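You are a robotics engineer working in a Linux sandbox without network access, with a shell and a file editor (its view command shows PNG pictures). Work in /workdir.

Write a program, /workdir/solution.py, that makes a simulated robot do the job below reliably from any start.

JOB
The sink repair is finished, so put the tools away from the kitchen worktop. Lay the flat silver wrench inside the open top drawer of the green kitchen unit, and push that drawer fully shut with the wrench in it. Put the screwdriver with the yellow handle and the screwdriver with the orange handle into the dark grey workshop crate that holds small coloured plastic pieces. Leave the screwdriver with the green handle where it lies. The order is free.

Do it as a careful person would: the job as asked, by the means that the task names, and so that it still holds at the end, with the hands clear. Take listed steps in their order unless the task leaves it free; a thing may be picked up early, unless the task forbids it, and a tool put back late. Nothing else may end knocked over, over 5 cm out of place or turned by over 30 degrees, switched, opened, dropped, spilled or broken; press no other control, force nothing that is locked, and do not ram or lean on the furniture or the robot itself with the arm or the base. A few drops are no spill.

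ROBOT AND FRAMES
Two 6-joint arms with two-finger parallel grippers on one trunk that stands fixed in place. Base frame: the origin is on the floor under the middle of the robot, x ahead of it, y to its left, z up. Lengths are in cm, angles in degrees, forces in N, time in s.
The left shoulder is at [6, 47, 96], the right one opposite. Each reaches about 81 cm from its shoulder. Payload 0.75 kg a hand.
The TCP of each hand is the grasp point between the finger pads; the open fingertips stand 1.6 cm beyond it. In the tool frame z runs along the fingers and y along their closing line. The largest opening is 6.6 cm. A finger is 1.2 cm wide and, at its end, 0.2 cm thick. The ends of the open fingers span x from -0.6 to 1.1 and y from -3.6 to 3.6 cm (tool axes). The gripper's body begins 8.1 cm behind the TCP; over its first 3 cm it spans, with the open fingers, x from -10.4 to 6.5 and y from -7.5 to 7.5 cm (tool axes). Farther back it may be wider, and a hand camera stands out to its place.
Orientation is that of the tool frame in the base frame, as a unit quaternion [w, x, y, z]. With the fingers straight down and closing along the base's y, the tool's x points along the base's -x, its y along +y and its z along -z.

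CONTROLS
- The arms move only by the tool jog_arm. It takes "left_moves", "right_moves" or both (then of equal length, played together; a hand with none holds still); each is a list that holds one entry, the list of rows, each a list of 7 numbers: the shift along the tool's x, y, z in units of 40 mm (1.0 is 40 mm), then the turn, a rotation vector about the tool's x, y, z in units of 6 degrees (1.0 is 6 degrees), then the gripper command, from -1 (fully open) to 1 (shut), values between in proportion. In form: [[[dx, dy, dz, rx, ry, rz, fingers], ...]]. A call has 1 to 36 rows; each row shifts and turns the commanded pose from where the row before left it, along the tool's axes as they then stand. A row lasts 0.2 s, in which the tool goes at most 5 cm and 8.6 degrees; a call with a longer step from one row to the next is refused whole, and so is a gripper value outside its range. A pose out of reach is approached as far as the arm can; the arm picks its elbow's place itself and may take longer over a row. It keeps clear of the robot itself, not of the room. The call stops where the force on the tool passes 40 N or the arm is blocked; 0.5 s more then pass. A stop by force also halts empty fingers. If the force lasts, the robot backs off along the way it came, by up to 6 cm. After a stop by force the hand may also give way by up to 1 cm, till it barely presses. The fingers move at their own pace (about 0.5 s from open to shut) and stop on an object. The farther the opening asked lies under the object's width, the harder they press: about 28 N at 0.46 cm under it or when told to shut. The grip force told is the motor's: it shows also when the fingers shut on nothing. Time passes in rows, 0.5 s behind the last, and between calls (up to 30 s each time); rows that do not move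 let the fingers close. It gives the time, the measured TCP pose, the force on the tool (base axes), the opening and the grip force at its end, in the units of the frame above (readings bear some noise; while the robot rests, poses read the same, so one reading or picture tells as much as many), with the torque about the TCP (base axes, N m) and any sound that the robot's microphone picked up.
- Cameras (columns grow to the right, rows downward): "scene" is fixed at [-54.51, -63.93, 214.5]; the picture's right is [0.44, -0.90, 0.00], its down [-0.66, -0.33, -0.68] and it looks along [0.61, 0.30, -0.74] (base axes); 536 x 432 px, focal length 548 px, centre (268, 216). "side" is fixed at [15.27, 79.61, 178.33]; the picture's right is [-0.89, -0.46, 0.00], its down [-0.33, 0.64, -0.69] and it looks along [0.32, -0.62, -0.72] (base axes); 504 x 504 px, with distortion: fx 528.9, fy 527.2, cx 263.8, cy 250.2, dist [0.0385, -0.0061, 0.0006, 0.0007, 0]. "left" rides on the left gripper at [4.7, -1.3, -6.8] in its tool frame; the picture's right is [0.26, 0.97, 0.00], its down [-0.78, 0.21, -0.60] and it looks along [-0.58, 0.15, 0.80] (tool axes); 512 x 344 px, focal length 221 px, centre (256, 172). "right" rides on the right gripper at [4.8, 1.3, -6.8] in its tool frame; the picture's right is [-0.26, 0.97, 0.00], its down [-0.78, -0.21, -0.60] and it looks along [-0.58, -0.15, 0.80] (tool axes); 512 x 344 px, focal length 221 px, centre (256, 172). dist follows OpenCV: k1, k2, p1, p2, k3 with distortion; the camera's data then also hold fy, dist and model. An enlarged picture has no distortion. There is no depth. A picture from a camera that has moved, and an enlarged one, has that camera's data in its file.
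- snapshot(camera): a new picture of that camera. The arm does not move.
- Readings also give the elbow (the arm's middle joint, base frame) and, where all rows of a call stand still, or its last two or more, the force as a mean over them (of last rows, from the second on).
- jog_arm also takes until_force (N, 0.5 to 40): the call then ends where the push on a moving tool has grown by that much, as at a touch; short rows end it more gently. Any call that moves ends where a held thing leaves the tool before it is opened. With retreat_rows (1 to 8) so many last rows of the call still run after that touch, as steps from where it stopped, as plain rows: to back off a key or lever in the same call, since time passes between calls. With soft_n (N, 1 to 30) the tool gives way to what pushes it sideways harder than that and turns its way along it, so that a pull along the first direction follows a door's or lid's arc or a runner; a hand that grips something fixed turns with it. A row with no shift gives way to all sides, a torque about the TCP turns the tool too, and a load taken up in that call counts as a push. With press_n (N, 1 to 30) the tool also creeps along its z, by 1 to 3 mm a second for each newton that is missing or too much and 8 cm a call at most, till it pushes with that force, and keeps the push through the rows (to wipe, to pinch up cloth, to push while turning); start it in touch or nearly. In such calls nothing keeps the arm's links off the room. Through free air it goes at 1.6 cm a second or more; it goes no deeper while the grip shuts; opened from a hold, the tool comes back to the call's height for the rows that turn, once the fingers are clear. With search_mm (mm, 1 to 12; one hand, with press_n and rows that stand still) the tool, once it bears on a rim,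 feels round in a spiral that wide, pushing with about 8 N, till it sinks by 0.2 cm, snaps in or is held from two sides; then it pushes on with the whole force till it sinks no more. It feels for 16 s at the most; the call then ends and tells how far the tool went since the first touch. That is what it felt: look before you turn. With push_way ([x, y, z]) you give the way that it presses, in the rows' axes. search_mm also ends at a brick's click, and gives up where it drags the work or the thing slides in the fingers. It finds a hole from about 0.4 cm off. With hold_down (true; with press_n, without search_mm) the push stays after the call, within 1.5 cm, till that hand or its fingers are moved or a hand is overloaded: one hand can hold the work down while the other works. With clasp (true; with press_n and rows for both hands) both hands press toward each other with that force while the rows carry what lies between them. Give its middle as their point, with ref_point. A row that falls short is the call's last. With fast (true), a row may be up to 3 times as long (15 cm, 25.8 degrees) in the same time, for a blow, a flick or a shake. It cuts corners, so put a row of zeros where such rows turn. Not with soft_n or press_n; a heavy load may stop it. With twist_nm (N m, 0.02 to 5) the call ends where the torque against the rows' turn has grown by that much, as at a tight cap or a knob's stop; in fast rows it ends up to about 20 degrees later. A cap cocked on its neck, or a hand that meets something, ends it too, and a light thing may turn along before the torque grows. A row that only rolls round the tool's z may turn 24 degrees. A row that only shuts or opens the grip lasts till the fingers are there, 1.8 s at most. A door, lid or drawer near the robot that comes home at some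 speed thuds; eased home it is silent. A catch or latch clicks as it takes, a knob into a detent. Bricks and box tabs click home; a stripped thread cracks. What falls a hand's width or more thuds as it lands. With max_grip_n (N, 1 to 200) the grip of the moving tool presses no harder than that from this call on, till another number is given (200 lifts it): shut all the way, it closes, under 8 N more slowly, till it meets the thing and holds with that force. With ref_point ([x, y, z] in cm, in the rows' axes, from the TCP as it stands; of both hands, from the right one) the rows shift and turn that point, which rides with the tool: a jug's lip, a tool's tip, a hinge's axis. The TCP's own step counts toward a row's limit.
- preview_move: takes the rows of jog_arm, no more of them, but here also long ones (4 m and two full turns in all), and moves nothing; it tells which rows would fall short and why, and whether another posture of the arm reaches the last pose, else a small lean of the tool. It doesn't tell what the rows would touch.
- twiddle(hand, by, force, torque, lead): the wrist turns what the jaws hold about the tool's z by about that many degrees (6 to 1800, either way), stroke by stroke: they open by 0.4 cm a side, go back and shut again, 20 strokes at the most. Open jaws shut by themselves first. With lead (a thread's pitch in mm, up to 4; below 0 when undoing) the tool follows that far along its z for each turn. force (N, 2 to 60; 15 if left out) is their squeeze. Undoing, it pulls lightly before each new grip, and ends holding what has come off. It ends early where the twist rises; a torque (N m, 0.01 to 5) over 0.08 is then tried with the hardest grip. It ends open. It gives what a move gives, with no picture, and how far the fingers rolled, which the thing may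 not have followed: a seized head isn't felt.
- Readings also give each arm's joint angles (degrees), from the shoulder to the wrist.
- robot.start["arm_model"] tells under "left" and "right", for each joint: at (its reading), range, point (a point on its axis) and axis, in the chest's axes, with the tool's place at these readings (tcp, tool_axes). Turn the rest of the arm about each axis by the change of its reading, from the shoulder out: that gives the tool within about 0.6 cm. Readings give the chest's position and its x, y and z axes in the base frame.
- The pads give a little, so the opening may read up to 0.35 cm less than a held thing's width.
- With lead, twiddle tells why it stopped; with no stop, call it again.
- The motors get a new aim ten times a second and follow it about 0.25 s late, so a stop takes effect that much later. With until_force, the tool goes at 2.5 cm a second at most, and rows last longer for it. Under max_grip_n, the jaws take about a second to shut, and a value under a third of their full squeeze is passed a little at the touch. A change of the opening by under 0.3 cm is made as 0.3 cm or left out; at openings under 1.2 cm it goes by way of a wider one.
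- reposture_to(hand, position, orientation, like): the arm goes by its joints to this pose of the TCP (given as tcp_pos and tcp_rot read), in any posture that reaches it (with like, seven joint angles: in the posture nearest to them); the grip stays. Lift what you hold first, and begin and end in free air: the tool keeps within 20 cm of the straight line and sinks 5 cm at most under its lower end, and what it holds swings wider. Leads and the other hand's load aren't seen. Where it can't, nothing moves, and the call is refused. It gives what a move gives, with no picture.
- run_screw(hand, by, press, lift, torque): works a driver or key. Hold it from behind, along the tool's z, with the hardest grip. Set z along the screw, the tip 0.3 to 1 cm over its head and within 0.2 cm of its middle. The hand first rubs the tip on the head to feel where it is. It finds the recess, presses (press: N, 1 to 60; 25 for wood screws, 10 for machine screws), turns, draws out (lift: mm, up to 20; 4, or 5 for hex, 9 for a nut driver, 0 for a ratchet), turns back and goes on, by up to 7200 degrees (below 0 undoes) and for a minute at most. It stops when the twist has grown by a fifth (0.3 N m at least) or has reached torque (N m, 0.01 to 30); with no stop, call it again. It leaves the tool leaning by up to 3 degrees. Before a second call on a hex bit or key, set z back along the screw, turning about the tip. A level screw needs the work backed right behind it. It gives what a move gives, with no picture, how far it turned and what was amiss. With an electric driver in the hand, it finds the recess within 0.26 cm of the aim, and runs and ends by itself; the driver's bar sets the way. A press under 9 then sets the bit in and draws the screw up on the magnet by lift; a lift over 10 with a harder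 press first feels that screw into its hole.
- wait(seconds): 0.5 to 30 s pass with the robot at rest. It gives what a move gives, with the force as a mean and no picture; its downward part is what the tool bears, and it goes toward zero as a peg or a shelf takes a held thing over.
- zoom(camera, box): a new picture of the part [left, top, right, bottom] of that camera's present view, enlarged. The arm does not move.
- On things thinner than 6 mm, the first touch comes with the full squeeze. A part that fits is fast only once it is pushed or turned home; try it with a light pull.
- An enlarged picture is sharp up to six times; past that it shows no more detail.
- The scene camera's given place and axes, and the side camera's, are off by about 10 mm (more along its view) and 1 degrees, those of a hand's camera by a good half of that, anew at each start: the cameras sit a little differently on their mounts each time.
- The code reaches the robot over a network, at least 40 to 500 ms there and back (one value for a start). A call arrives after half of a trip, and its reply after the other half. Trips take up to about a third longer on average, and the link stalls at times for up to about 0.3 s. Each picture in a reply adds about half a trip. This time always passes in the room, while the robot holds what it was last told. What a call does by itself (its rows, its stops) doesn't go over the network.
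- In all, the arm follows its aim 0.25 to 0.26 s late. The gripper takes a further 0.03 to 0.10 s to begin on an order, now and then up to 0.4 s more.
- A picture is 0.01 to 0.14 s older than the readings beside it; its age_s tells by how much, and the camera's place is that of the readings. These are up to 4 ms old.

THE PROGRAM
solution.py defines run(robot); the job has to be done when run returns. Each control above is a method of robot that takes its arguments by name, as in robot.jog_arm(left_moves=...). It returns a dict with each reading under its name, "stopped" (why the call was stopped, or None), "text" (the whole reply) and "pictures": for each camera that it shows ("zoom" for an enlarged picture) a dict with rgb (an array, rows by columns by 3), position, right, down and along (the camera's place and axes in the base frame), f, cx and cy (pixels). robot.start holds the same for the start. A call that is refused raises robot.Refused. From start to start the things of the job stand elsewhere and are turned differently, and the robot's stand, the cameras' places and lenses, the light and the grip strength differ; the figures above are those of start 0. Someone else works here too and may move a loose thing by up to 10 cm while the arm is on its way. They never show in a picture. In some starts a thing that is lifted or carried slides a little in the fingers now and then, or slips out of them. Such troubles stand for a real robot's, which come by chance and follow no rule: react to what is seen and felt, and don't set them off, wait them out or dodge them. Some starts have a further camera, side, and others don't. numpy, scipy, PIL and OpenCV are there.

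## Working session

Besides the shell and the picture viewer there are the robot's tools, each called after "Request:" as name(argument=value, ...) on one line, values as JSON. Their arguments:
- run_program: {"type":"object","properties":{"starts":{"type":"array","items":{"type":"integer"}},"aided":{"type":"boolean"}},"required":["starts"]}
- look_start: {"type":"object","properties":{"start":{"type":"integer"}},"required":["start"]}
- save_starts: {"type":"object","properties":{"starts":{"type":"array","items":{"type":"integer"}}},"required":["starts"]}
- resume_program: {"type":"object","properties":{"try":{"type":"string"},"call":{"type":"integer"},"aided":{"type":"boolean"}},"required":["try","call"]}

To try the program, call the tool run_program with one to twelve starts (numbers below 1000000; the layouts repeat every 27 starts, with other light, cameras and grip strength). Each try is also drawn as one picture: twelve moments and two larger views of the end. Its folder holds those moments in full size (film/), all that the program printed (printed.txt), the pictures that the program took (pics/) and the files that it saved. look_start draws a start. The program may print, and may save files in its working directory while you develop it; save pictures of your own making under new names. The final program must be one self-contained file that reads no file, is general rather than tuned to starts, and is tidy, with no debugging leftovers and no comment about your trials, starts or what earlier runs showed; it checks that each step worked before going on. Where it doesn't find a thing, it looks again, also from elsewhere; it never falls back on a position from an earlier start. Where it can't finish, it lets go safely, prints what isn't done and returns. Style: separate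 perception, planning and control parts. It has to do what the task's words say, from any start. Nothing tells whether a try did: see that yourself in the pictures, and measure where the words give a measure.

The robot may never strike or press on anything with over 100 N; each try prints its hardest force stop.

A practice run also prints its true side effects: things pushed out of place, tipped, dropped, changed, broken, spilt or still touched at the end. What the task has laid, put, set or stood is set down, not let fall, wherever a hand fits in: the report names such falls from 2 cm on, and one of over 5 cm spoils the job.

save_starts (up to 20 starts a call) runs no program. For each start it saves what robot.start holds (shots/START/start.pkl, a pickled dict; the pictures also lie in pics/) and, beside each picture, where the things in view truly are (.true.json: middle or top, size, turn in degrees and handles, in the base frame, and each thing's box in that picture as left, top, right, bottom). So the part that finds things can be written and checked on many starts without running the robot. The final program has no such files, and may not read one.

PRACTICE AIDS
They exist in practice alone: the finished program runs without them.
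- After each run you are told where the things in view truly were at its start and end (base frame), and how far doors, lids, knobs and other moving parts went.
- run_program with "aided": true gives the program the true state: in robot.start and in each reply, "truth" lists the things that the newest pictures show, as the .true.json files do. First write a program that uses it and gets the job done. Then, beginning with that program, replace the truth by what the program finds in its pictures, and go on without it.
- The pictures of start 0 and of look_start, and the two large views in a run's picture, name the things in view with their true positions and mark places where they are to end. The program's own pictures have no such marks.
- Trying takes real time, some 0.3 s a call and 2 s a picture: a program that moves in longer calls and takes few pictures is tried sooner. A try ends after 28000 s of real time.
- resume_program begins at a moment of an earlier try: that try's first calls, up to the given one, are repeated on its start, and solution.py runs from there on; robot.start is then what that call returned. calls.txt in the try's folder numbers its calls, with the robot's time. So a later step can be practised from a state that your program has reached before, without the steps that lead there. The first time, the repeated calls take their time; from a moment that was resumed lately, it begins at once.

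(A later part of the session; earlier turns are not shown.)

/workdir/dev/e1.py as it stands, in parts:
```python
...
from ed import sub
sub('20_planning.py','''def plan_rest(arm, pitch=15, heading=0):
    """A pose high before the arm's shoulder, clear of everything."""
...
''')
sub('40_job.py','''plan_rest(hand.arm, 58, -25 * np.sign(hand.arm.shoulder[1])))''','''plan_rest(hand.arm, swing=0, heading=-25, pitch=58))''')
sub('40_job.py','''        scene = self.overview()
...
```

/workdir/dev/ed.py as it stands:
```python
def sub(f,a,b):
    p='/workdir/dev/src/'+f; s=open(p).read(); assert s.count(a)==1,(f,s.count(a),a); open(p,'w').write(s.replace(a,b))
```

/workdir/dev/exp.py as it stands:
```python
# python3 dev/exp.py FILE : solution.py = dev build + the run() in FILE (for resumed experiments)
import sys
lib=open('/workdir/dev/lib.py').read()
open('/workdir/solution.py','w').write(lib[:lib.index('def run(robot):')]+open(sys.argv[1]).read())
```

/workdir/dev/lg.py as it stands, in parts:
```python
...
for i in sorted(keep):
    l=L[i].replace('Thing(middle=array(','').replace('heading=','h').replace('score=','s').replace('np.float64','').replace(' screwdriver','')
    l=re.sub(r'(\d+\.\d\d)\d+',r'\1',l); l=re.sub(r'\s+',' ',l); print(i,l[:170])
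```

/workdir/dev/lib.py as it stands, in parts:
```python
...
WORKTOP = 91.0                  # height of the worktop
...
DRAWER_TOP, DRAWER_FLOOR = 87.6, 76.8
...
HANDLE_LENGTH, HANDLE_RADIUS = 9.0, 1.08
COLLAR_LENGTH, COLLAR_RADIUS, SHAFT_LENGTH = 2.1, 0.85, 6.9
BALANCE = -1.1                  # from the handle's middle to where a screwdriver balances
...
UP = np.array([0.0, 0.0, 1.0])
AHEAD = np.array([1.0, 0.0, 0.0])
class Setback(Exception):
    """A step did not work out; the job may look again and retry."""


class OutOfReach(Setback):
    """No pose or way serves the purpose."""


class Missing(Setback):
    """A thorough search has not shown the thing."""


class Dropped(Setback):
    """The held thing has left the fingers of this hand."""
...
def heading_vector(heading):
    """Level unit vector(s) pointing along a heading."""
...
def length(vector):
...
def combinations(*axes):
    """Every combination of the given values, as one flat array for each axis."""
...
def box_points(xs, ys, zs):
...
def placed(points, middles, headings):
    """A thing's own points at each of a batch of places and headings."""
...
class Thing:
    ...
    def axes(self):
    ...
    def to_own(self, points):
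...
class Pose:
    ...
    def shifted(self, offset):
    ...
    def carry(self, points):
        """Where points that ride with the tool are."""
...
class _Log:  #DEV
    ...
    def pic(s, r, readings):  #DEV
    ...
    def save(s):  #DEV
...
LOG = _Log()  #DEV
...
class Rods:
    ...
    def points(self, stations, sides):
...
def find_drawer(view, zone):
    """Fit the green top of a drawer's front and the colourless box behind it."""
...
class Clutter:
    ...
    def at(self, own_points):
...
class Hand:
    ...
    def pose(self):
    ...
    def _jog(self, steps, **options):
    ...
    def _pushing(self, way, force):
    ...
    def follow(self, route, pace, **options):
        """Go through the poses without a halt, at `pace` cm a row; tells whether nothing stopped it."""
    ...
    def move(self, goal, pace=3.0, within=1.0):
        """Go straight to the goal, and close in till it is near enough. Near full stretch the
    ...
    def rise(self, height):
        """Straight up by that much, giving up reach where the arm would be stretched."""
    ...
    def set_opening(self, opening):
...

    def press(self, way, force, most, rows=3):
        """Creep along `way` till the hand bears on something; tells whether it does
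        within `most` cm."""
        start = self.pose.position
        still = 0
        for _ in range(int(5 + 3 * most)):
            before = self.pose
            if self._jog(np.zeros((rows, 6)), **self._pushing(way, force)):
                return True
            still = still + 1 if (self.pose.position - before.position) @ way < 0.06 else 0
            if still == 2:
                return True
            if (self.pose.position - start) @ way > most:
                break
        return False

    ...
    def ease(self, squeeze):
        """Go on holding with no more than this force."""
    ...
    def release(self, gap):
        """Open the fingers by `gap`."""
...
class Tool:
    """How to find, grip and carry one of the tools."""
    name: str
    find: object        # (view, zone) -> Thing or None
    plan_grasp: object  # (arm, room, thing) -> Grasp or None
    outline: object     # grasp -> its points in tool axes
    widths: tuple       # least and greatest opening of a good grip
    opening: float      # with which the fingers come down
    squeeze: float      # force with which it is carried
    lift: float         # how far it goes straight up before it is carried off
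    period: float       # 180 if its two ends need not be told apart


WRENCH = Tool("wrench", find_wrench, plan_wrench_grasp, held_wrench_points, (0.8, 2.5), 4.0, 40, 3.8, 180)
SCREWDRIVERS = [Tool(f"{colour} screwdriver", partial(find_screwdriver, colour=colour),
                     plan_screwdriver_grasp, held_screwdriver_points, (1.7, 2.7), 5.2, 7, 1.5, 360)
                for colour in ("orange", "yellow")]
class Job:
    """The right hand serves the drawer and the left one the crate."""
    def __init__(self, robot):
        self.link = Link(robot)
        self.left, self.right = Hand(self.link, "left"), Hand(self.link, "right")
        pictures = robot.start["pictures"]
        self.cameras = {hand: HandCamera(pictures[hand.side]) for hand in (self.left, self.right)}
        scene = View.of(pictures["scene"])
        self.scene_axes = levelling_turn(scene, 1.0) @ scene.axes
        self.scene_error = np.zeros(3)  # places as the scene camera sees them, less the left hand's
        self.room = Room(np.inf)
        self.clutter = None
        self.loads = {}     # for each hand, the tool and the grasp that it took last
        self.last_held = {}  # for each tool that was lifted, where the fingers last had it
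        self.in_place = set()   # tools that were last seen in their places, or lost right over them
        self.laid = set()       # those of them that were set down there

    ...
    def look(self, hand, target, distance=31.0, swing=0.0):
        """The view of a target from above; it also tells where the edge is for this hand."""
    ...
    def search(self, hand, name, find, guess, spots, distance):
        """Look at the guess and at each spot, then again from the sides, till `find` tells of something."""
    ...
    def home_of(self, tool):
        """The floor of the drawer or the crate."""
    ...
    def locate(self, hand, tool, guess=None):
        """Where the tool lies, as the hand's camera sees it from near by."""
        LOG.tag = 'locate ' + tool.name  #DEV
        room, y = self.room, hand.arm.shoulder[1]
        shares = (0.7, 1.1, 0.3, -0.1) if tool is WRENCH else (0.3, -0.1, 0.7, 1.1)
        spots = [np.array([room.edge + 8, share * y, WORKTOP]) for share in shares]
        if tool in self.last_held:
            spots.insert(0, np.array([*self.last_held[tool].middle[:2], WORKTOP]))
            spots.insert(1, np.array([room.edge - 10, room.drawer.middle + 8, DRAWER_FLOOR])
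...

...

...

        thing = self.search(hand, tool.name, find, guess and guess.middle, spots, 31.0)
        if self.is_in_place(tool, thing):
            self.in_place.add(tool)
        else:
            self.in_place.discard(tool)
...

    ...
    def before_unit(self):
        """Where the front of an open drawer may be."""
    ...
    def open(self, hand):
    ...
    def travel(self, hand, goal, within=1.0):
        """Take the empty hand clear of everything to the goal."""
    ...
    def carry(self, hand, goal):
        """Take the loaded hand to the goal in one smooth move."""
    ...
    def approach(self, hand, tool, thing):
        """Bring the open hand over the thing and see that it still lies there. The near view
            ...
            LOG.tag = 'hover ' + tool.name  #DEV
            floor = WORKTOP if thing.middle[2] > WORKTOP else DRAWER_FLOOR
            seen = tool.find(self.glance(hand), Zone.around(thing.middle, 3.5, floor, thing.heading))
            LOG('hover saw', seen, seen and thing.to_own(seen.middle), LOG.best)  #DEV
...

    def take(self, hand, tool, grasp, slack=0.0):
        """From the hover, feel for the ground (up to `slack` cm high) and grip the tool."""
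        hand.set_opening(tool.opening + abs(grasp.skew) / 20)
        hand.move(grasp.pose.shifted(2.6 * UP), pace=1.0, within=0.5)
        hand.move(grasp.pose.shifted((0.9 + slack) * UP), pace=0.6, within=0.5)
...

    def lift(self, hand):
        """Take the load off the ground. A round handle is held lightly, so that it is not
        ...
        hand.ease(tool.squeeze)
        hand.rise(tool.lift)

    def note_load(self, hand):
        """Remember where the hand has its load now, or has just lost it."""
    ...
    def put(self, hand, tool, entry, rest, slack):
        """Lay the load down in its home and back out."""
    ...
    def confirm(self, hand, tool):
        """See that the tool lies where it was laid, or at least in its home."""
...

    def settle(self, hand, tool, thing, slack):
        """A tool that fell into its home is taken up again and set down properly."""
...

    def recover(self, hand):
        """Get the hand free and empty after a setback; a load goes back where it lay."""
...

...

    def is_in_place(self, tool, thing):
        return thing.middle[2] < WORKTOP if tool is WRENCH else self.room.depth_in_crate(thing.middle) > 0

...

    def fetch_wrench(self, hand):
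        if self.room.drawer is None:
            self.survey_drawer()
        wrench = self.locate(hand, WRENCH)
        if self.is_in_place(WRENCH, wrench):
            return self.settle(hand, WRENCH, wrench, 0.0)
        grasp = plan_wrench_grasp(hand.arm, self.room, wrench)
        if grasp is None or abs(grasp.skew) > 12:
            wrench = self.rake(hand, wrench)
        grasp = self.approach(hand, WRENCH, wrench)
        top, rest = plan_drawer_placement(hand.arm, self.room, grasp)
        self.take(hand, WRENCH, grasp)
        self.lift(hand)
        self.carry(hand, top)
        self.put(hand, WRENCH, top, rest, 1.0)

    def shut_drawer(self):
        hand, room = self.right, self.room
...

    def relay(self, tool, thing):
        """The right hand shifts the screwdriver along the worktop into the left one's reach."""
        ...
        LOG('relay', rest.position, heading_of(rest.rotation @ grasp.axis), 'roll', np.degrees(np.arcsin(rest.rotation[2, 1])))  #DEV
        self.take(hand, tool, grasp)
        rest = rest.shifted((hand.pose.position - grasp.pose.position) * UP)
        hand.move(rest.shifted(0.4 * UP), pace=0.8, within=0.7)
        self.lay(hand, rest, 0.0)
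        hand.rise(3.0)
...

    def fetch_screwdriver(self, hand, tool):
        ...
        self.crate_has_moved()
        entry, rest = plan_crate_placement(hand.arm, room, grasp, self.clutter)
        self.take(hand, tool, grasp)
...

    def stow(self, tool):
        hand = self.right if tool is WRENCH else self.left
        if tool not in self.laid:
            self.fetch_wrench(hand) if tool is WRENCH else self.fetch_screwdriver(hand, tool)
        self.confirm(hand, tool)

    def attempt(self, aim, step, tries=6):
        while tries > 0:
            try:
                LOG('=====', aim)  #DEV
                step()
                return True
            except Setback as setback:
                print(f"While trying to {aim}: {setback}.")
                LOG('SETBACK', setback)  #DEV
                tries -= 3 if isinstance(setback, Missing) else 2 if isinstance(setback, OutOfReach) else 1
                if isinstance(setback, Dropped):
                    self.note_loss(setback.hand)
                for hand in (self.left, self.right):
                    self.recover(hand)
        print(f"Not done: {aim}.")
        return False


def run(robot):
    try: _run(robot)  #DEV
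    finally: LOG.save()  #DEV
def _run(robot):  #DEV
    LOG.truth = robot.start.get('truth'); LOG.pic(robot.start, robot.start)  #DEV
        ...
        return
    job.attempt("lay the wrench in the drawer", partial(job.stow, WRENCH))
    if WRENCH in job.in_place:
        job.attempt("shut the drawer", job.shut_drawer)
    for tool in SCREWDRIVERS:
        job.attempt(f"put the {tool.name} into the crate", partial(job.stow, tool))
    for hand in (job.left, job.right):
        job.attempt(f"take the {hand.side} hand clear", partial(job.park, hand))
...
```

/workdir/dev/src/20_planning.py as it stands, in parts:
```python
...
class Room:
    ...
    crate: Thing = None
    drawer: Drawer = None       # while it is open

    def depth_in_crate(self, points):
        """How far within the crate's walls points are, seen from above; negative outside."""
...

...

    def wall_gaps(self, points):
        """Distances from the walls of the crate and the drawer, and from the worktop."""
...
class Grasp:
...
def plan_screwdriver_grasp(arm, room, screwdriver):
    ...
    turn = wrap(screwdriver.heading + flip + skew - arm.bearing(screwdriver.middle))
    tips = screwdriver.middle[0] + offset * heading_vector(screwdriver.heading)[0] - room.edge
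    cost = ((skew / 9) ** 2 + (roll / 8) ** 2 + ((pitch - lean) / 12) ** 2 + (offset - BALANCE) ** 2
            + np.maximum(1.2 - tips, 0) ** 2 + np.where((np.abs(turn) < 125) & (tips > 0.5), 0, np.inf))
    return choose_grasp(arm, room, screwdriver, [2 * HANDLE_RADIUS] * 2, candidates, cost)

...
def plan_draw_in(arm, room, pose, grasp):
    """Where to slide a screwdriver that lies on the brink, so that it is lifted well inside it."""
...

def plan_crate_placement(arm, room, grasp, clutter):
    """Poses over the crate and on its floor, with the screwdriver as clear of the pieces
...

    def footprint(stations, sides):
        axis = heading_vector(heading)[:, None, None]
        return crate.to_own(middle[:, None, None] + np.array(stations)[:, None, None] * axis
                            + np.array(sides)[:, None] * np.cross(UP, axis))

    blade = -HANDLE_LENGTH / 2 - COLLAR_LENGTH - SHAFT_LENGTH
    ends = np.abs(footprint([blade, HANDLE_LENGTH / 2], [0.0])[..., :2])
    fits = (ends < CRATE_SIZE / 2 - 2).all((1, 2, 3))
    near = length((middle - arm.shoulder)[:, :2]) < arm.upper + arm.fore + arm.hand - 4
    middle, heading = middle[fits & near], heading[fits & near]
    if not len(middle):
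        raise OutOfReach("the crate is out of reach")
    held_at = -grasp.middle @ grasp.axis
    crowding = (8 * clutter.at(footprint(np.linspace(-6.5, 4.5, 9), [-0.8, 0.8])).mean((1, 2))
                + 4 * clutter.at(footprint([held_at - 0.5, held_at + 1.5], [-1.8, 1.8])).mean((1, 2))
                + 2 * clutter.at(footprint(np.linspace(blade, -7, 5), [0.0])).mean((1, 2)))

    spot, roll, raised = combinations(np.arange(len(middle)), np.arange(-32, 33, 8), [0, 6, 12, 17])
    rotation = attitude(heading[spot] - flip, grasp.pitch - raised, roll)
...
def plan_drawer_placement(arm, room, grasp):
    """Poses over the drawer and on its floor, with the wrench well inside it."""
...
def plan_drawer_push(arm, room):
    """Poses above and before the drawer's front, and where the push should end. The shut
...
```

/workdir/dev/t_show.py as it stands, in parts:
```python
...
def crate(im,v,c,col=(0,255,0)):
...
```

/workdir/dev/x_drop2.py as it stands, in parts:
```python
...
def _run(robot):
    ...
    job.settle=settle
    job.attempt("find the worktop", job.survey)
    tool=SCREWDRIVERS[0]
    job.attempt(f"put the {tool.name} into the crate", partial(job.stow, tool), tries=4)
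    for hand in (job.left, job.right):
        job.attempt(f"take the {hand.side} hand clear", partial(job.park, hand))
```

Request:
run_program(starts=[4,23], aided=true)

```text
start 4: the program ran to its end; ended at 190 s after 125 calls; force stops 1, the hardest at 40 N; side effects: driver was dropped, not set down; screwdriver was let fall 13 cm into its place; picture: runs/027_start4/film.png
truly, at the start (base frame, cm): ten millimeter wrench middle [61.7, -53.7, 91.3], turned 160.0 degrees; top kitchen unit drawer inside top [49.8, -87.9, 76.8], turned -90.0 degrees; top kitchen unit drawer middle [43.2, -87.9, 78.7], slid to 32.0 (shut 0.0, open 47.5); screwdriver middle [47.0, -20.3, 92.1], turned 82.0 degrees; scrap crate middle [73.5, 31.8, 97.0], turned 7.0 degrees; screwdriver middle [47.0, 0.7, 92.1], turned 82.0 degrees; failed print middle [58.5, 36.4, 92.6], turned 90.0 degrees; mug middle [65.0, 56.8, 95.7], turned 90.0 degrees; failed print middle [60.2, 29.9, 92.6], turned 168.0 degrees; failed print middle [63.0, 34.4, 92.6], turned 11.0 degrees; teaspoon middle [59.5, 65.0, 91.7], turned 100.0 degrees
truly, at the end (base frame, cm): ten millimeter wrench middle [61.7, -53.7, 91.3], turned 160.0 degrees; top kitchen unit drawer inside top [49.8, -87.9, 76.8], turned -90.0 degrees; top kitchen unit drawer middle [43.2, -87.9, 78.7], slid to 32.0 (shut 0.0, open 47.5); screwdriver middle [47.0, -20.3, 92.1], turned 82.0 degrees; scrap crate middle [73.0, 31.6, 97.0], turned 8.0 degrees; screwdriver middle [64.1, 33.2, 92.6], turned -1.0 degrees; teaspoon middle [59.5, 65.0, 91.7], turned 100.0 degrees
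truly, parts that move: top kitchen unit drawer slides from 0 (shut) to 475 (open) mm: 320 at the start, 320 to 320 on the way, 320 at the end
While trying to put the orange screwdriver into the crate: it slipped out of the fingers.
While trying to put the orange screwdriver into the crate: the fingers came down on something.
While trying to put the orange screwdriver into the crate: the fingers missed the orange screwdriver.
While trying to put the orange screwdriver into the crate: it slipped out of the fingers.
Not done: put the orange screwdriver into the crate.

start 23: the program ran to its end; ended at 102 s after 65 calls; force stops 0; side effects: driver was dropped, not set down; screwdriver was let fall 15 cm into its place; picture: runs/027_start23/film.png
truly, at the start (base frame, cm): ten millimeter wrench middle [68.0, -23.9, 91.3], turned 88.0 degrees; top kitchen unit drawer inside top [54.8, -62.9, 76.8], turned -90.0 degrees; top kitchen unit drawer middle [48.2, -62.9, 78.7], slid to 32.0 (shut 0.0, open 47.5); screwdriver middle [52.0, 4.7, 92.1], turned 82.0 degrees; scrap crate middle [78.4, 49.4, 97.2], turned 178.0 degrees; screwdriver middle [52.0, 25.7, 92.1], turned 82.0 degrees; failed print middle [62.2, 53.2, 92.8], turned 151.0 degrees; failed print middle [63.7, 48.5, 92.8], turned 50.0 degrees; failed print middle [62.6, 58.6, 92.7], turned 1.0 degrees; failed print middle [65.1, 39.9, 92.9], turned 120.0 degrees
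truly, at the end (base frame, cm): ten millimeter wrench middle [68.0, -23.9, 91.3], turned 88.0 degrees; top kitchen unit drawer inside top [54.8, -62.9, 76.8], turned -90.0 degrees; top kitchen unit drawer middle [48.2, -62.9, 78.7], slid to 32.0 (shut 0.0, open 47.5); screwdriver middle [52.0, 4.7, 92.1], turned 82.0 degrees; scrap crate middle [78.4, 49.4, 97.2], turned 178.0 degrees; screwdriver middle [70.1, 42.9, 92.8], turned 80.0 degrees
truly, parts that move: top kitchen unit drawer slides from 0 (shut) to 475 (open) mm: 320 at the start, 320 to 320 on the way, 320 at the end
While trying to put the orange screwdriver into the crate: it slipped out of the fingers.
While trying to put the orange screwdriver into the crate: the fingers missed the orange screwdriver.
While trying to put the orange screwdriver into the crate: there is no clear way for the hand.
Not done: put the orange screwdriver into the crate.
```

```bash
cd /workdir && awk '/SETBACK the fingers missed/{n++} n>=1' runs/027_start23/log.txt | grep -v "  view" | sed -n '9,40p' | sed 's/np.float64//g' | cut -c1-150
```

```text
    jog 97.40 l 16  [59.6, 43.08, 110.59] F [-22.5, 2.9, -12.9] w 6.59 g0 res 5.3 
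search orange screwdriver [75.96 42.06 93.78] Thing(middle=array([73.15, 41.31, 93.78]), heading=(-12.182685810687985), score=(0.6944466174488336)) 0.
grasp orange screwdriver Thing(middle=array([73.15, 41.31, 93.78]), heading=(-12.182685810687985), score=(0.6944466174488336)) pitch 36.00 skew -16.00
SETBACK there is no clear way for the hand
===== take the left hand clear
    jog 102.40 l 15  [24.19, 68.26, 116.45] F [4.7, 4.3, -2.8] w 6.59 g0 res 15.5 
===== take the right hand clear
```

```bash
cd /workdir && cat > dev/x_drop3.py <<'EOF'
def run(robot):
    LOG.truth = None; LOG.pic(robot.start, robot.start)
    try: _run(robot)
    finally: LOG.save()
def _run(robot):
    job = Job(robot)
    done=set(); put=job.put
    def put2(hand, tool, entry, rest, slack):
        if tool is WRENCH:
            hand.release(1.5); job.note_load(hand); job.laid.add(tool); job.in_place.add(tool); return
        if tool not in done:
            done.add(tool); hand.move(rest.shifted(7.5*UP)); hand.release(1.5); hand.move(entry, pace=1.5, within=2.0); raise Dropped(hand)
        return put(hand, tool, entry, rest, slack)
    job.put=put2
    def settle(hand, tool, thing, slack):
        grasp = job.approach(hand, tool, thing)
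        job.take(hand, tool, grasp, slack)
        job.lift(hand)
        hand.rise(6.0)
        hand.ease(7); hand.ease(7); hand.ease(7)
        job.put(hand, tool, grasp.hover, grasp.pose, slack + 0.6)
        print('re-laid')
    job.settle=settle
    job.attempt("find the worktop", job.survey)
    job.attempt("lay the wrench in the drawer", partial(job.stow, WRENCH), tries=1)
    job.attempt("shut the drawer", job.shut_drawer)
    tool=SCREWDRIVERS[0]
    job.attempt(f"put the {tool.name} into the crate", partial(job.stow, tool), tries=4)
    for hand in (job.left, job.right):
        job.attempt(f"take the {hand.side} hand clear", partial(job.park, hand))
EOF
python3 dev/exp.py dev/x_drop3.py
```

```text
(no output)
```

Request:
run_program(starts=[23,16], aided=true)

```text
start 23: the program ran to its end; ended at 172 s after 103 calls; force stops 1, the hardest at 40 N; side effects: wrench was dropped, not set down; screwdriver was let fall 5 cm into its place; picture: runs/028_start23/film.png
truly, at the start (base frame, cm): ten millimeter wrench middle [68.0, -23.9, 91.3], turned 88.0 degrees; top kitchen unit drawer inside top [54.8, -62.9, 76.8], turned -90.0 degrees; top kitchen unit drawer middle [48.2, -62.9, 78.7], slid to 32.0 (shut 0.0, open 47.5); screwdriver middle [52.0, 4.7, 92.1], turned 82.0 degrees; scrap crate middle [78.4, 49.4, 97.2], turned 178.0 degrees; screwdriver middle [52.0, 25.7, 92.1], turned 82.0 degrees; failed print middle [62.2, 53.2, 92.8], turned 151.0 degrees; failed print middle [63.7, 48.5, 92.8], turned 50.0 degrees; failed print middle [62.6, 58.6, 92.7], turned 1.0 degrees; failed print middle [65.1, 39.9, 92.9], turned 120.0 degrees
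truly, at the end (base frame, cm): ten millimeter wrench middle [75.3, -55.2, 77.0], turned 0.0 degrees; top kitchen unit drawer middle [80.2, -62.9, 78.7], slid to 0.0 (shut 0.0, open 47.5); screwdriver middle [52.0, 4.7, 92.1], turned 82.0 degrees; scrap crate middle [78.4, 49.4, 97.2], turned 178.0 degrees; screwdriver middle [69.2, 47.0, 92.8], turned 90.0 degrees
truly, parts that move: top kitchen unit drawer slides from 0 (shut) to 475 (open) mm: 320 at the start, 0 to 320 on the way, 0 at the end; toaster cancel button slides from 0 (shut) to 2 (open) mm: -0 at the start, -0 to -0 on the way, -0 at the end; toaster browning dial turns from 0 (shut) to 250 (open) degrees: 100 at the start, 100 to 100 on the way, 100 at the end; second kitchen unit drawer slides from 0 (shut) to 475 (open) mm: 0 at the start, 0 to 0 on the way, 0 at the end; toaster lever slides from 0 (shut) to 76 (open) mm: -0 at the start, -0 to -0 on the way, -0 at the end; third kitchen unit drawer slides from 0 (shut) to 475 (open) mm: 0 at the start, 0 to 0 on the way, 0 at the end
While trying to put the orange screwdriver into the crate: it slipped out of the fingers.
While trying to put the orange screwdriver into the crate: there is no clear way for the hand.
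While trying to put the orange screwdriver into the crate: there is no clear way for the hand.
Not done: put the orange screwdriver into the crate.

start 16: the program ran to its end; ended at 367 s after 204 calls; force stops 21, the hardest at 40 N; side effects: wrench was dropped, not set down; driver was dropped, not set down; screwdriver was let fall 6 cm into its place; picture: runs/028_start16/film.png
truly, at the start (base frame, cm): ten millimeter wrench middle [63.6, -36.6, 91.3], turned -125.0 degrees; top kitchen unit drawer inside top [54.8, -72.9, 76.8], turned -90.0 degrees; top kitchen unit drawer middle [48.2, -72.9, 78.7], slid to 32.0 (shut 0.0, open 47.5); screwdriver middle [52.0, -5.3, 92.1], turned 82.0 degrees; scrap crate middle [80.7, 49.2, 97.0], turned 1.0 degrees; screwdriver middle [52.0, 15.7, 92.1], turned 82.0 degrees; failed print middle [66.3, 55.4, 92.6], turned 84.0 degrees; failed print middle [67.3, 48.8, 92.6], turned 161.0 degrees; failed print middle [65.2, 60.1, 92.6], turned -3.0 degrees
truly, at the end (base frame, cm): ten millimeter wrench middle [77.0, -65.5, 77.0], turned 179.0 degrees; top kitchen unit drawer middle [80.2, -72.9, 78.7], slid to 0.0 (shut 0.0, open 47.5); screwdriver middle [52.0, -5.3, 92.1], turned 82.0 degrees; scrap crate middle [80.7, 49.2, 97.0], turned 1.0 degrees; screwdriver middle [84.8, 57.4, 92.6], turned 51.0 degrees
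truly, parts that move: top kitchen unit drawer slides from 0 (shut) to 475 (open) mm: 320 at the start, -0 to 320 on the way, 0 at the end; toaster browning dial turns from 0 (shut) to 250 (open) degrees: 100 at the start, 100 to 100 on the way, 100 at the end; second kitchen unit drawer slides from 0 (shut) to 475 (open) mm: 0 at the start, 0 to 0 on the way, 0 at the end; toaster lever slides from 0 (shut) to 76 (open) mm: -0 at the start, -0 to -0 on the way, -0 at the end; third kitchen unit drawer slides from 0 (shut) to 475 (open) mm: 0 at the start, 0 to 0 on the way, 0 at the end
While trying to shut the drawer: the drawer is still open.
While trying to shut the drawer: the drawer is still open.
While trying to shut the drawer: the drawer is still open.
While trying to shut the drawer: the drawer is still open.
While trying to shut the drawer: the drawer is still open.
While trying to put the orange screwdriver into the crate: it slipped out of the fingers.
While trying to put the orange screwdriver into the crate: the orange screwdriver is out of reach.
While trying to put the orange screwdriver into the crate: the orange screwdriver is out of reach.
Not done: put the orange screwdriver into the crate.
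```

```bash
cd /workdir && awk '/===== shut/{n++} n>=1' runs/028_start16/log.txt | sed 's/np.float64//g' | head -44 | cut -c1-175; grep -c "stopped" runs/028_start16/log.txt; grep -E "^drawer|^survey" runs/028_start16/log.txt | cut -c1-200
```

```text
===== shut the drawer
    jog 52.00 r 13  [22.75, -88.06, 95.47] F [0.9, 12.3, 1.5] w 6.59 g0 res 22.5 
    jog 53.20 r 1  [22.74, -88.26, 95.45] F [2.1, 9.5, 1.6] w 0.00 g22 res 22.3 
    jog 55.40 r 8  [22.72, -88.56, 80.77] F [-0.3, 9.5, 6.8] w 0.00 g22 res 22.0 
    jog 63.40 r 36  [47.01, -89.22, 80.28] F [-12.8, 12.2, 8.6] w 0.00 g21 res 15.3 
    jog 66.40 r 12  [55.46, -89.33, 80.1] F [-15.7, 11.6, 7.7] w 0.00 g21 res 10.3 
    jog 67.60 r 3 {'press_n': 7} [55.75, -89.34, 80.09] F [-13.4, 12.0, 7.9] w 0.00 g22 res 10.2 
    jog 68.80 r 3 {'press_n': 7} [56.64, -88.91, 80.01] F [-12.5, 11.6, 7.4] w 0.00 g22 res 9.8 ['heard: click']
    jog 70.00 r 3 {'press_n': 7} [57.58, -88.99, 80.09] F [-12.6, 12.4, 7.2] w 0.00 g22 res 9.2 
    jog 71.20 r 3 {'press_n': 7} [57.65, -89.27, 79.85] F [-24.5, 17.4, 11.7] w 0.00 g22 res 8.9 
    jog 72.40 r 3 {'press_n': 7} [57.64, -89.29, 79.84] F [-10.7, 4.7, 7.4] w 0.00 g22 res 8.9 
    jog 73.70 r 3 {'press_n': 7} [57.56, -89.78, 79.75] F [4.3, -4.1, -0.9] w 0.00 g0 res 8.7 ['stopped in row 3 (right hand): the force on the tool passed its limit at 40 N (
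pushed 7 1.54 1
    jog 74.90 r 3 {'press_n': 14} [57.57, -90.31, 79.53] F [7.1, -8.4, -3.7] w 0.00 g0 res 8.3 ['stopped in row 3 (right hand): the force on the tool passed its limit at 40 N 
pushed 14 1.53 1
    jog 76.20 r 3 {'press_n': 22} [57.53, -90.67, 79.35] F [7.9, -8.9, -1.6] w 0.00 g0 res 8.0 ['stopped in row 3 (right hand): the force on the tool passed its limit at 40 N 
pushed 22 1.57 1
    jog 77.40 r 3 {'press_n': 30} [57.58, -90.99, 78.97] F [7.8, -8.3, -3.9] w 0.00 g0 res 7.6 ['stopped in row 3 (right hand): the force on the tool passed its limit at 40 N 
pushed 30 1.52 1
    jog 79.60 r 8  [43.79, -90.53, 78.01] F [8.0, -12.9, -11.7] w 0.00 g0 res 15.5 
    jog 81.40 r 6  [43.51, -90.33, 93.74] F [1.0, 0.2, -8.8] w 0.00 g0 res 15.9 
    jog 82.60 r 1  [43.47, -90.28, 93.81] F [1.4, -0.1, -9.2] w 6.59 g0 res 15.9 
    jog 86.50 r 16  [28.48, -53.88, 121.99] F [-8.4, 1.4, -12.4] w 6.59 g0 res 8.2 
    jog 87.50 r 2  [29.11, -54.72, 121.4] F [-7.9, 3.3, -13.5] w 6.59 g0 res 7.2 
  view 9 shut right play [ 2.02 -0.19  1.11] mount [ 4.68  1.77 -7.15]
SETBACK the drawer is still open
===== shut the drawer
    jog 91.30 r 15  [22.63, -88.01, 95.33] F [1.6, 11.9, 1.0] w 6.59 g0 res 22.6 
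    jog 92.50 r 1  [22.67, -88.19, 95.38] F [1.3, 10.6, 2.1] w 0.00 g21 res 22.5 
    jog 94.80 r 8  [22.81, -88.52, 80.88] F [0.3, 10.6, 6.7] w 0.00 g21 res 22.4 
    jog 102.60 r 36  [47.51, -88.78, 80.12] F [-8.7, 10.4, 7.6] w 0.00 g21 res 15.3 
    jog 105.50 r 12  [55.74, -88.98, 79.79] F [-11.0, 12.6, 8.1] w 0.00 g21 res 10.3 
    jog 106.80 r 3 {'press_n': 7} [56.68, -88.9, 79.8] F [-12.2, 11.2, 7.8] w 0.00 g21 res 9.7 
    jog 108.00 r 3 {'press_n': 7} [57.58, -88.94, 79.79] F [-11.9, 12.2, 7.5] w 0.00 g21 res 9.1 
    jog 109.20 r 3 {'press_n': 7} [57.65, -89.3, 79.57] F [-24.4, 17.3, 11.7] w 0.00 g21 res 8.8 
    jog 110.40 r 3 {'press_n': 7} [57.64, -89.32, 79.56] F [-11.4, 5.1, 7.8] w 0.00 g21 res 8.8 
    jog 111.70 r 3 {'press_n': 7} [57.54, -89.72, 79.45] F [2.8, -4.5, -0.4] w 0.00 g0 res 8.6 ['stopped in row 3 (right hand): the force on the tool passed its limit at 40 N 
pushed 7 1.86 0
    jog 113.00 r 3 {'press_n': 14} [57.58, -90.25, 79.4] F [5.9, -6.2, -1.4] w 0.00 g0 res 8.2 ['stopped in row 3 (right hand): the force on the tool passed its limit at 40 N 
pushed 14 1.82 0
    jog 114.30 r 3 {'press_n': 22} [57.54, -90.74, 79.17] F [7.3, -7.9, -3.3] w 0.00 g0 res 7.9 ['stopped in row 3 (right hand): the force on the tool passed its limit at 40 N
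pushed 22 1.86 0
    jog 115.50 r 3 {'press_n': 30} [57.6, -91.15, 78.94] F [7.2, -8.0, -3.1] w 0.00 g0 res 7.4 ['stopped in row 3 (right hand): the force on the tool passed its limit at 40 N 
pushed 30 1.80 0
21
survey 55.30 0.70 Thing(middle=array([82.09, 49.13, 91.  ]), heading=np.float64(0.052628275986435824), score=np.float64(0.8109267827931337))
drawer Drawer(front=np.float64(28.0294155820454), middle=np.float64(-73.86664650650802))
drawer placement 3.99 -90 [ 43.61 -65.87   0.  ] 4.59
```

```bash
cd /workdir && python3 - <<'EOF'
import glob,re
for d in sorted(glob.glob('runs/0*_start*')):
    try: L=open(d+'/log.txt').read().splitlines()
    except: continue
    if int(d[5:8])<9: continue
    idx=[i for i,l in enumerate(L) if l.startswith('===== shut')]
    if not idx: continue
    out=[];prev=None
    for l in L[idx[0]+1:]:
        if l.startswith('pushed'): out.append('['+l[7:]+']')
        if 'view' in l[:7]: break
        m=re.search(r"\[([\d.]+), .*?F \[(-?[\d.]+)",l)
        if m and 'press_n' in l:
            x=float(m[1]); out.append('%.2f%s%s'%(x-prev,'c' if 'click' in l else '','S' if 'stopped' in l else '')); prev=x
        elif m: 
            prev=float(m[1])
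            if 'click' in l: out.append('C')
    print(d[5:], ' '.join(out)[:130], '| stops', sum('force on the tool passed' in l for l in L))
EOF
```

```text
009_start27 0.40 0.38 0.37 0.76 0.99c 0.40 0.01 -0.01 [7 0.41 1] | stops 6
009_start31 0.31 0.31 0.36 0.41 0.30 0.59 0.81c 0.52 0.02 0.00 [7 -0.00 1] | stops 0
010_start29 0.29 0.35 0.37 0.32 0.39 0.30 0.34 0.34 0.40 0.89c 0.85 0.04 0.00 [7 -1.26 1] | stops 0
010_start30 0.39 0.45 0.46 0.48 0.48 1.09c 0.55S [7 -0.05 1] | stops 4
010_start41 0.41 0.32 0.44 0.35 0.76c 0.94 0.20S [7 0.38 1] | stops 2
010_start43 0.33 0.73 0.91c 0.32 -0.01 0.04 [7 1.42 1] | stops 0
010_start49 0.29 0.40 0.91c 0.88 0.01 -0.02 [7 1.02 1] | stops 0
023_start30 0.45 0.44 0.41 0.51 0.68 0.97c 0.24S [7 0.08 1] | stops 13
023_start41 0.37 0.34 0.41 0.71 0.92c 0.33S [7 0.80 1] | stops 1
023_start48 0.45 0.35 0.42 0.77c 0.91 -0.05S [7 0.94 1] | stops 1
024_start101 0.39 0.39 0.38 0.32 0.57 0.96c 0.77 0.01 0.00 [7 -0.25 1] | stops 4
024_start112 0.34 0.31 0.32 0.35 0.30 0.36 0.56c 0.87 0.54 0.01 0.00 [7 -0.19 1] | stops 0
024_start123 0.29 0.68 1.00c 0.31 0.00 0.02 [7 1.46 1] | stops 0
024_start134 0.39 0.44 0.34 0.30 0.46 0.99c 0.80 0.01 0.00 [7 0.19 1] | stops 0
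024_start145 0.39 0.49 0.49 0.86c 0.88 0.10S [7 0.76 1] | stops 1
024_start56 0.28 0.35 0.38 0.30 0.36 0.37 0.46 0.73c 0.91 0.03 0.00 [7 -0.80 1] | stops 0
024_start70 0.37 0.44 1.10c 0.70 -0.01 -0.10S [7 1.40 1] | stops 1
024_start74 0.35 0.35 0.43 0.34 0.39 0.33 0.88c 0.89 0.18S [7 -0.50 1] | stops 1
025_start151 0.31 0.57 1.24c 0.43 0.00 0.02 [7 1.23 1] | stops 0
025_start156 0.37 0.37 0.36 1.25c 0.49 0.02 0.00 [7 0.77 1] | stops 0
025_start167 0.28 0.36 0.35 0.49 0.24 0.58 1.03c 0.50 -0.02 -0.05S [7 0.23 1] | stops 1
025_start178 0.19 0.36 0.33 0.82c 0.89 0.24 -0.01 -0.08S [7 0.98 1] | stops 1
026_start13 0.38 0.42 0.81c 0.89 0.21S [7 1.23 1] | stops 1
026_start23 0.33 0.35 0.31 0.39 0.30 0.35 0.36 0.45 1.06c 0.48 0.00 -0.07S [7 -0.61 1] | stops 1
026_start4 0.41 0.28 0.26 0.31 0.34 0.35 0.33 0.53c 0.91 0.52 0.00 0.00 [7 -0.54 1] | stops 0
028_start16 0.29 0.89c 0.94 0.07 -0.01 -0.08S [7 1.54 1] 0.01S [14 1.53 1] -0.04S [22 1.57 1] 0.05S [30 1.52 1] | stops 21
028_start23 0.32 0.36 0.34 0.35 0.32 0.37 0.35 0.72c 0.90 0.24 -0.02 0.00S [7 -0.47 1] | stops 1
```

```bash
cd /workdir && cat > dev/e2.py <<'EOF'
import sys; sys.path.insert(0,'/workdir/dev')
from ed import sub
# --- setbacks carry their own weight
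sub('00_head.py','''    """A step did not work out; the job may look again and retry."""

''','''    """A step did not work out; the job may look again and retry."""
    weight = 1  # how many of a step's tries it uses up

''')
sub('00_head.py','''    """No pose or way serves the purpose."""
''','''    """No pose or way serves the purpose."""
    weight = 2
''')
sub('00_head.py','''    """A thorough search has not shown the thing."""
''','''    """A thorough search has not shown the thing."""
    weight = 3
''')
sub('40_job.py','''                tries -= 3 if isinstance(setback, Missing) else 2 if isinstance(setback, OutOfReach) else 1
''','''                tries -= setback.weight
''')
# --- press with a stop condition
sub('30_control.py','''    def press(self, way, force, most, rows=3):
        """Creep along `way` till the hand bears on something; tells whether it does
        within `most` cm."""
''','''    def press(self, way, force, most, until=lambda: False):
        """Creep along `way` till the hand bears on something, or `until` holds; tells whether
        that happens within `most` cm."""
''')
sub('30_control.py','''            if self._jog(np.zeros((rows, 6)), **self._pushing(way, force)):
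''','''            if until() or self._jog(np.zeros((3, 6)), **self._pushing(way, force)):
''')
s=open('/workdir/dev/src/40_job.py').read()
a=s.index('    def shut_drawer(self):'); b=s.index('    def relay(self, tool, thing):')
s=s[:a]+'''    def push_home(self, hand, home):
        """Ease the drawer in, harder if need be, till its catch clicks, then press it home
        lightly. Tells whether it is shut."""
        clicks = self.link.clicks

        def caught():
            return self.link.clicks > clicks

        def gap():
            return home.position[0] - hand.pose.position[0]

        hand.follow([home.shifted(-4 * AHEAD)], pace=0.7)
        for force in (7, 14, 22, 30):
            hand.press(AHEAD, force, most=max(gap(), 0) + 3.0, until=caught)
        if caught():
            hand.press(AHEAD, 3, most=4.0)
        LOG('pushed', gap(), self.link.clicks - clicks)  #DEV
        return gap() < (3.5 if caught() else 1.5)

    def shut_drawer(self):
        hand, room = self.right, self.room
        above, before, home = plan_drawer_push(hand.arm, room)
        self.travel(hand, above)
        hand.set_opening(0.0)
        hand.move(before, pace=2.0)
        try:
            shut = self.push_home(hand, home)
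        finally:
            back = min(14.0, hand.pose.position[0] - before.position[0])
            hand.move(hand.pose.shifted(-back * AHEAD), pace=2.0, within=2.0)
            hand.move(hand.pose.shifted(16 * UP), within=2.0)
        LOG.tag = 'shut'  #DEV
        view = self.look(hand, np.array([room.edge - 12, room.drawer.middle + 14, DRAWER_TOP]), 45.0)
        if not shut or find_drawer(view, self.before_unit()) is not None:
            raise Setback("the drawer is still open")
        room.drawer = None

'''+s[b:]
a=s.index('    def settle(self, hand, tool, thing, slack):'); b=s.index('    def recover(self, hand):')
s=s[:a]+s[b:]
a=s.index('    def stow(self, tool):'); b=s.index('    def attempt(self, aim')
s=s[:a]+'''    def stow(self, tool):
        """Bring the tool to its home, unless it has fallen into it, and see that it lies there."""
        hand = self.hand_for(tool)
        if tool not in self.laid:
            fetch = self.fetch_wrench if tool is WRENCH else self.fetch_screwdriver
            fetch(hand, tool)
        if tool in self.laid:
            self.confirm(hand, tool)

    def settle(self, tool):
        """Take a tool that fell into its home up again, and set it down properly."""
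        hand = self.hand_for(tool)
        thing = self.locate(hand, tool)
        if tool in self.in_place:
            slack = 0.0 if tool is WRENCH else 1.5
            grasp = self.approach(hand, tool, thing)
            self.take(hand, tool, grasp, min(tool.opening, 3.8), slack)
            self.lift(hand, 4.0)
            self.put(hand, tool, grasp.hover, grasp.pose, slack + 0.6)
        self.stow(tool)

'''+s[b:]
open('/workdir/dev/src/40_job.py','w').write(s)
J='40_job.py'
sub(J,'''        if self.is_in_place(WRENCH, wrench):
            return self.settle(hand, WRENCH, wrench, 0.0)
''','''        if tool in self.in_place:
            return
''')
sub(J,'''        if self.is_in_place(tool, thing):
            return self.settle(hand, tool, thing, 1.5)
''','''        if tool in self.in_place:
            return
''')
sub(J,'''    def fetch_wrench(self, hand):''','''    def fetch_wrench(self, hand, tool):''')
sub(J,'''        wrench = self.locate(hand, WRENCH)
''','''        wrench = self.locate(hand, tool)
''')
sub(J,'''        grasp = self.approach(hand, WRENCH, wrench)
        top, rest = plan_drawer_placement(hand.arm, self.room, grasp)
        self.take(hand, WRENCH, grasp)
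        self.lift(hand)
        self.carry(hand, top)
        self.put(hand, WRENCH, top, rest, 1.0)
''','''        grasp = self.approach(hand, tool, wrench)
        top, rest = plan_drawer_placement(hand.arm, self.room, grasp)
        self.take(hand, tool, grasp, tool.opening)
        self.lift(hand, 3.8)
        self.carry(hand, top)
        self.put(hand, tool, top, rest, 1.0)
''')
sub(J,'''        self.take(hand, tool, grasp)
        rest = rest''','''        self.take(hand, tool, grasp, tool.opening)
        rest = rest''')
sub(J,'''        self.take(hand, tool, grasp)
        hand.move(plan_draw_in(hand.arm, room, hand.pose, grasp), pace=0.8, within=0.5)
        self.lift(hand)
''','''        self.take(hand, tool, grasp, tool.opening)
        hand.move(plan_draw_in(hand.arm, room, hand.pose, grasp), pace=0.8, within=0.5)
        self.lift(hand, 1.5)
''')
sub(J,'''    def take(self, hand, tool, grasp, slack=0.0):
        """From the hover, feel for the ground (up to `slack` cm high) and grip the tool."""
        hand.set_opening(tool.opening + abs(grasp.skew) / 20)
''','''    def take(self, hand, tool, grasp, opening, slack=0.0):
        """From the hover, feel for the ground (up to `slack` cm high) and grip the tool."""
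        hand.set_opening(opening + abs(grasp.skew) / 20)
''')
sub(J,'''    def lift(self, hand):''','''    def lift(self, hand, height):''')
sub(J,'''        hand.rise(tool.lift)''','''        hand.rise(height)''')
sub(J,'''    lift: float         # how far it goes straight up before it is carried off
''','')
sub(J,"4.0, 40, 3.8, 180)","4.0, 40, 180)")
sub(J,"5.2, 7, 1.5, 360)","5.2, 7, 360)")
sub(J,'''            floor = WORKTOP if thing.middle[2] > WORKTOP else DRAWER_FLOOR
''','''            floor = self.home_of(tool).height if self.is_in_place(tool, thing) else WORKTOP
''')
sub(J,'''    def is_in_place(self, tool, thing):''','''    def hand_for(self, tool):
        return self.right if tool is WRENCH else self.left

    def is_in_place(self, tool, thing):''')
sub(J,'''        print(f"Not done: {aim}.")
        return False
''','''        print(f"Not done: {aim}.")
        return False

    def put_away(self, tool, home):
        self.attempt(f"put the {tool.name} into the {home}", partial(self.stow, tool))
        if tool in self.in_place - self.laid:
            self.attempt(f"set the fallen {tool.name} down properly", partial(self.settle, tool), tries=2)
''')
sub(J,'''    job.attempt("lay the wrench in the drawer", partial(job.stow, WRENCH))
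    if WRENCH in job.in_place:
        job.attempt("shut the drawer", job.shut_drawer)
    for tool in SCREWDRIVERS:
        job.attempt(f"put the {tool.name} into the crate", partial(job.stow, tool))
''','''    job.put_away(WRENCH, "drawer")
    if WRENCH in job.in_place:
        job.attempt("shut the drawer", job.shut_drawer, tries=3)
    else:
        print("Not done: shut the drawer.")
    for tool in SCREWDRIVERS:
        job.put_away(tool, "crate")
''')
# --- clutter lives in the room, and grasps in the crate avoid the pieces
P='20_planning.py'
sub(P,'''    drawer: Drawer = None       # while it is open
''','''    drawer: Drawer = None       # while it is open
    clutter: Clutter = None     # the pieces in the crate
''')
sub(P,'''    def wall_gaps(self, points):''','''    def crowding(self, points):
        """How surely there are pieces under these points."""
        if self.clutter is None:
            return np.zeros(points.shape[:-1])
        return self.clutter.at(self.crate.to_own(points)) * (self.depth_in_crate(points) > 0)

    def wall_gaps(self, points):''')
sub(P,'''    tips = screwdriver.middle[0] + offset * heading_vector(screwdriver.heading)[0] - room.edge
    cost = ((skew / 9) ** 2 + (roll / 8) ** 2 + ((pitch - lean) / 12) ** 2 + (offset - BALANCE) ** 2
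            + np.maximum(1.2 - tips, 0) ** 2 + np.where((np.abs(turn) < 125) & (tips > 0.5), 0, np.inf))
''','''    held = screwdriver.middle + np.outer(offset, heading_vector(screwdriver.heading))
    beside = held[:, None] + box_points([-0.5, 0.5], [-1.9, 1.9], [0.0]) @ screwdriver.axes.T
    inset = held[:, 0] - room.edge
    cost = ((skew / 9) ** 2 + (roll / 8) ** 2 + ((pitch - lean) / 12) ** 2 + (offset - BALANCE) ** 2
            + 20 * room.crowding(beside).mean(-1) + np.maximum(1.2 - inset, 0) ** 2
            + np.where((np.abs(turn) < 125) & (inset > 0.5), 0, np.inf))
''')
sub(P,'def plan_crate_placement(arm, room, grasp, clutter):','def plan_crate_placement(arm, room, grasp):')
s=open('/workdir/dev/src/'+P).read()
a=s.index('    def footprint(stations, sides):'); b=s.index('    spot, roll, raised = combinations(')
s=s[:a]+'''    def footprint(stations, sides):
        return placed(box_points(stations, sides, [0.0]), middle, heading)

    blade = -HANDLE_LENGTH / 2 - COLLAR_LENGTH - SHAFT_LENGTH
    fits = (room.depth_in_crate(footprint([blade, HANDLE_LENGTH / 2], [0.0])) > 2).all(-1)
    near = length((middle - arm.shoulder)[:, :2]) < arm.upper + arm.fore + arm.hand - 4
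    middle, heading = middle[fits & near], heading[fits & near]
    if not len(middle):
        raise OutOfReach("the crate is out of reach")
    held_at = -grasp.middle @ grasp.axis
    crowding = (8 * room.crowding(footprint(np.linspace(-6.5, 4.5, 9), [-0.8, 0.8])).mean(-1)
                + 4 * room.crowding(footprint([held_at - 0.5, held_at + 1.5], [-1.8, 1.8])).mean(-1)
                + 2 * room.crowding(footprint(np.linspace(blade, -7, 5), [0.0])).mean(-1))

'''+s[b:]
open('/workdir/dev/src/'+P,'w').write(s)
s=open('/workdir/dev/src/'+J).read()
s=s.replace('        self.clutter = None\n','').replace('grasp, self.clutter)','grasp)').replace('self.clutter','room.clutter')
open('/workdir/dev/src/'+J,'w').write(s)
EOF
python3 dev/e2.py && python3 dev/build.py dev/lib.py && grep -n "clutter" dev/src/40_job.py && cat > dev/x_drop4.py <<'EOF'
def run(robot):
    LOG.truth = None; LOG.pic(robot.start, robot.start)
    try: _run(robot)
    finally: LOG.save()
def _run(robot):
    job = Job(robot)
    done=set(); put=job.put
    def put2(hand, tool, entry, rest, slack):
        if tool not in done and tool is SCREWDRIVERS[0]:
            done.add(tool); hand.release(1.5); raise Dropped(hand)
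        return put(hand, tool, entry, rest, slack)
    job.put=put2
    job.attempt("find the worktop", job.survey)
    job.put_away(WRENCH, "drawer")
    job.attempt("shut the drawer", job.shut_drawer, tries=3)
    job.put_away(SCREWDRIVERS[0], "crate")
    for hand in (job.left, job.right):
        job.attempt(f"take the {hand.side} hand clear", partial(job.park, hand))
EOF
python3 dev/exp.py dev/x_drop4.py
```

```text
1850 lines
194:            room.clutter = Clutter(*([(view, crate)] if crate else []), sightings[-1])
202:        room.crate, room.clutter = self.search(hand, "crate", find, None, spots, 42.0)
```

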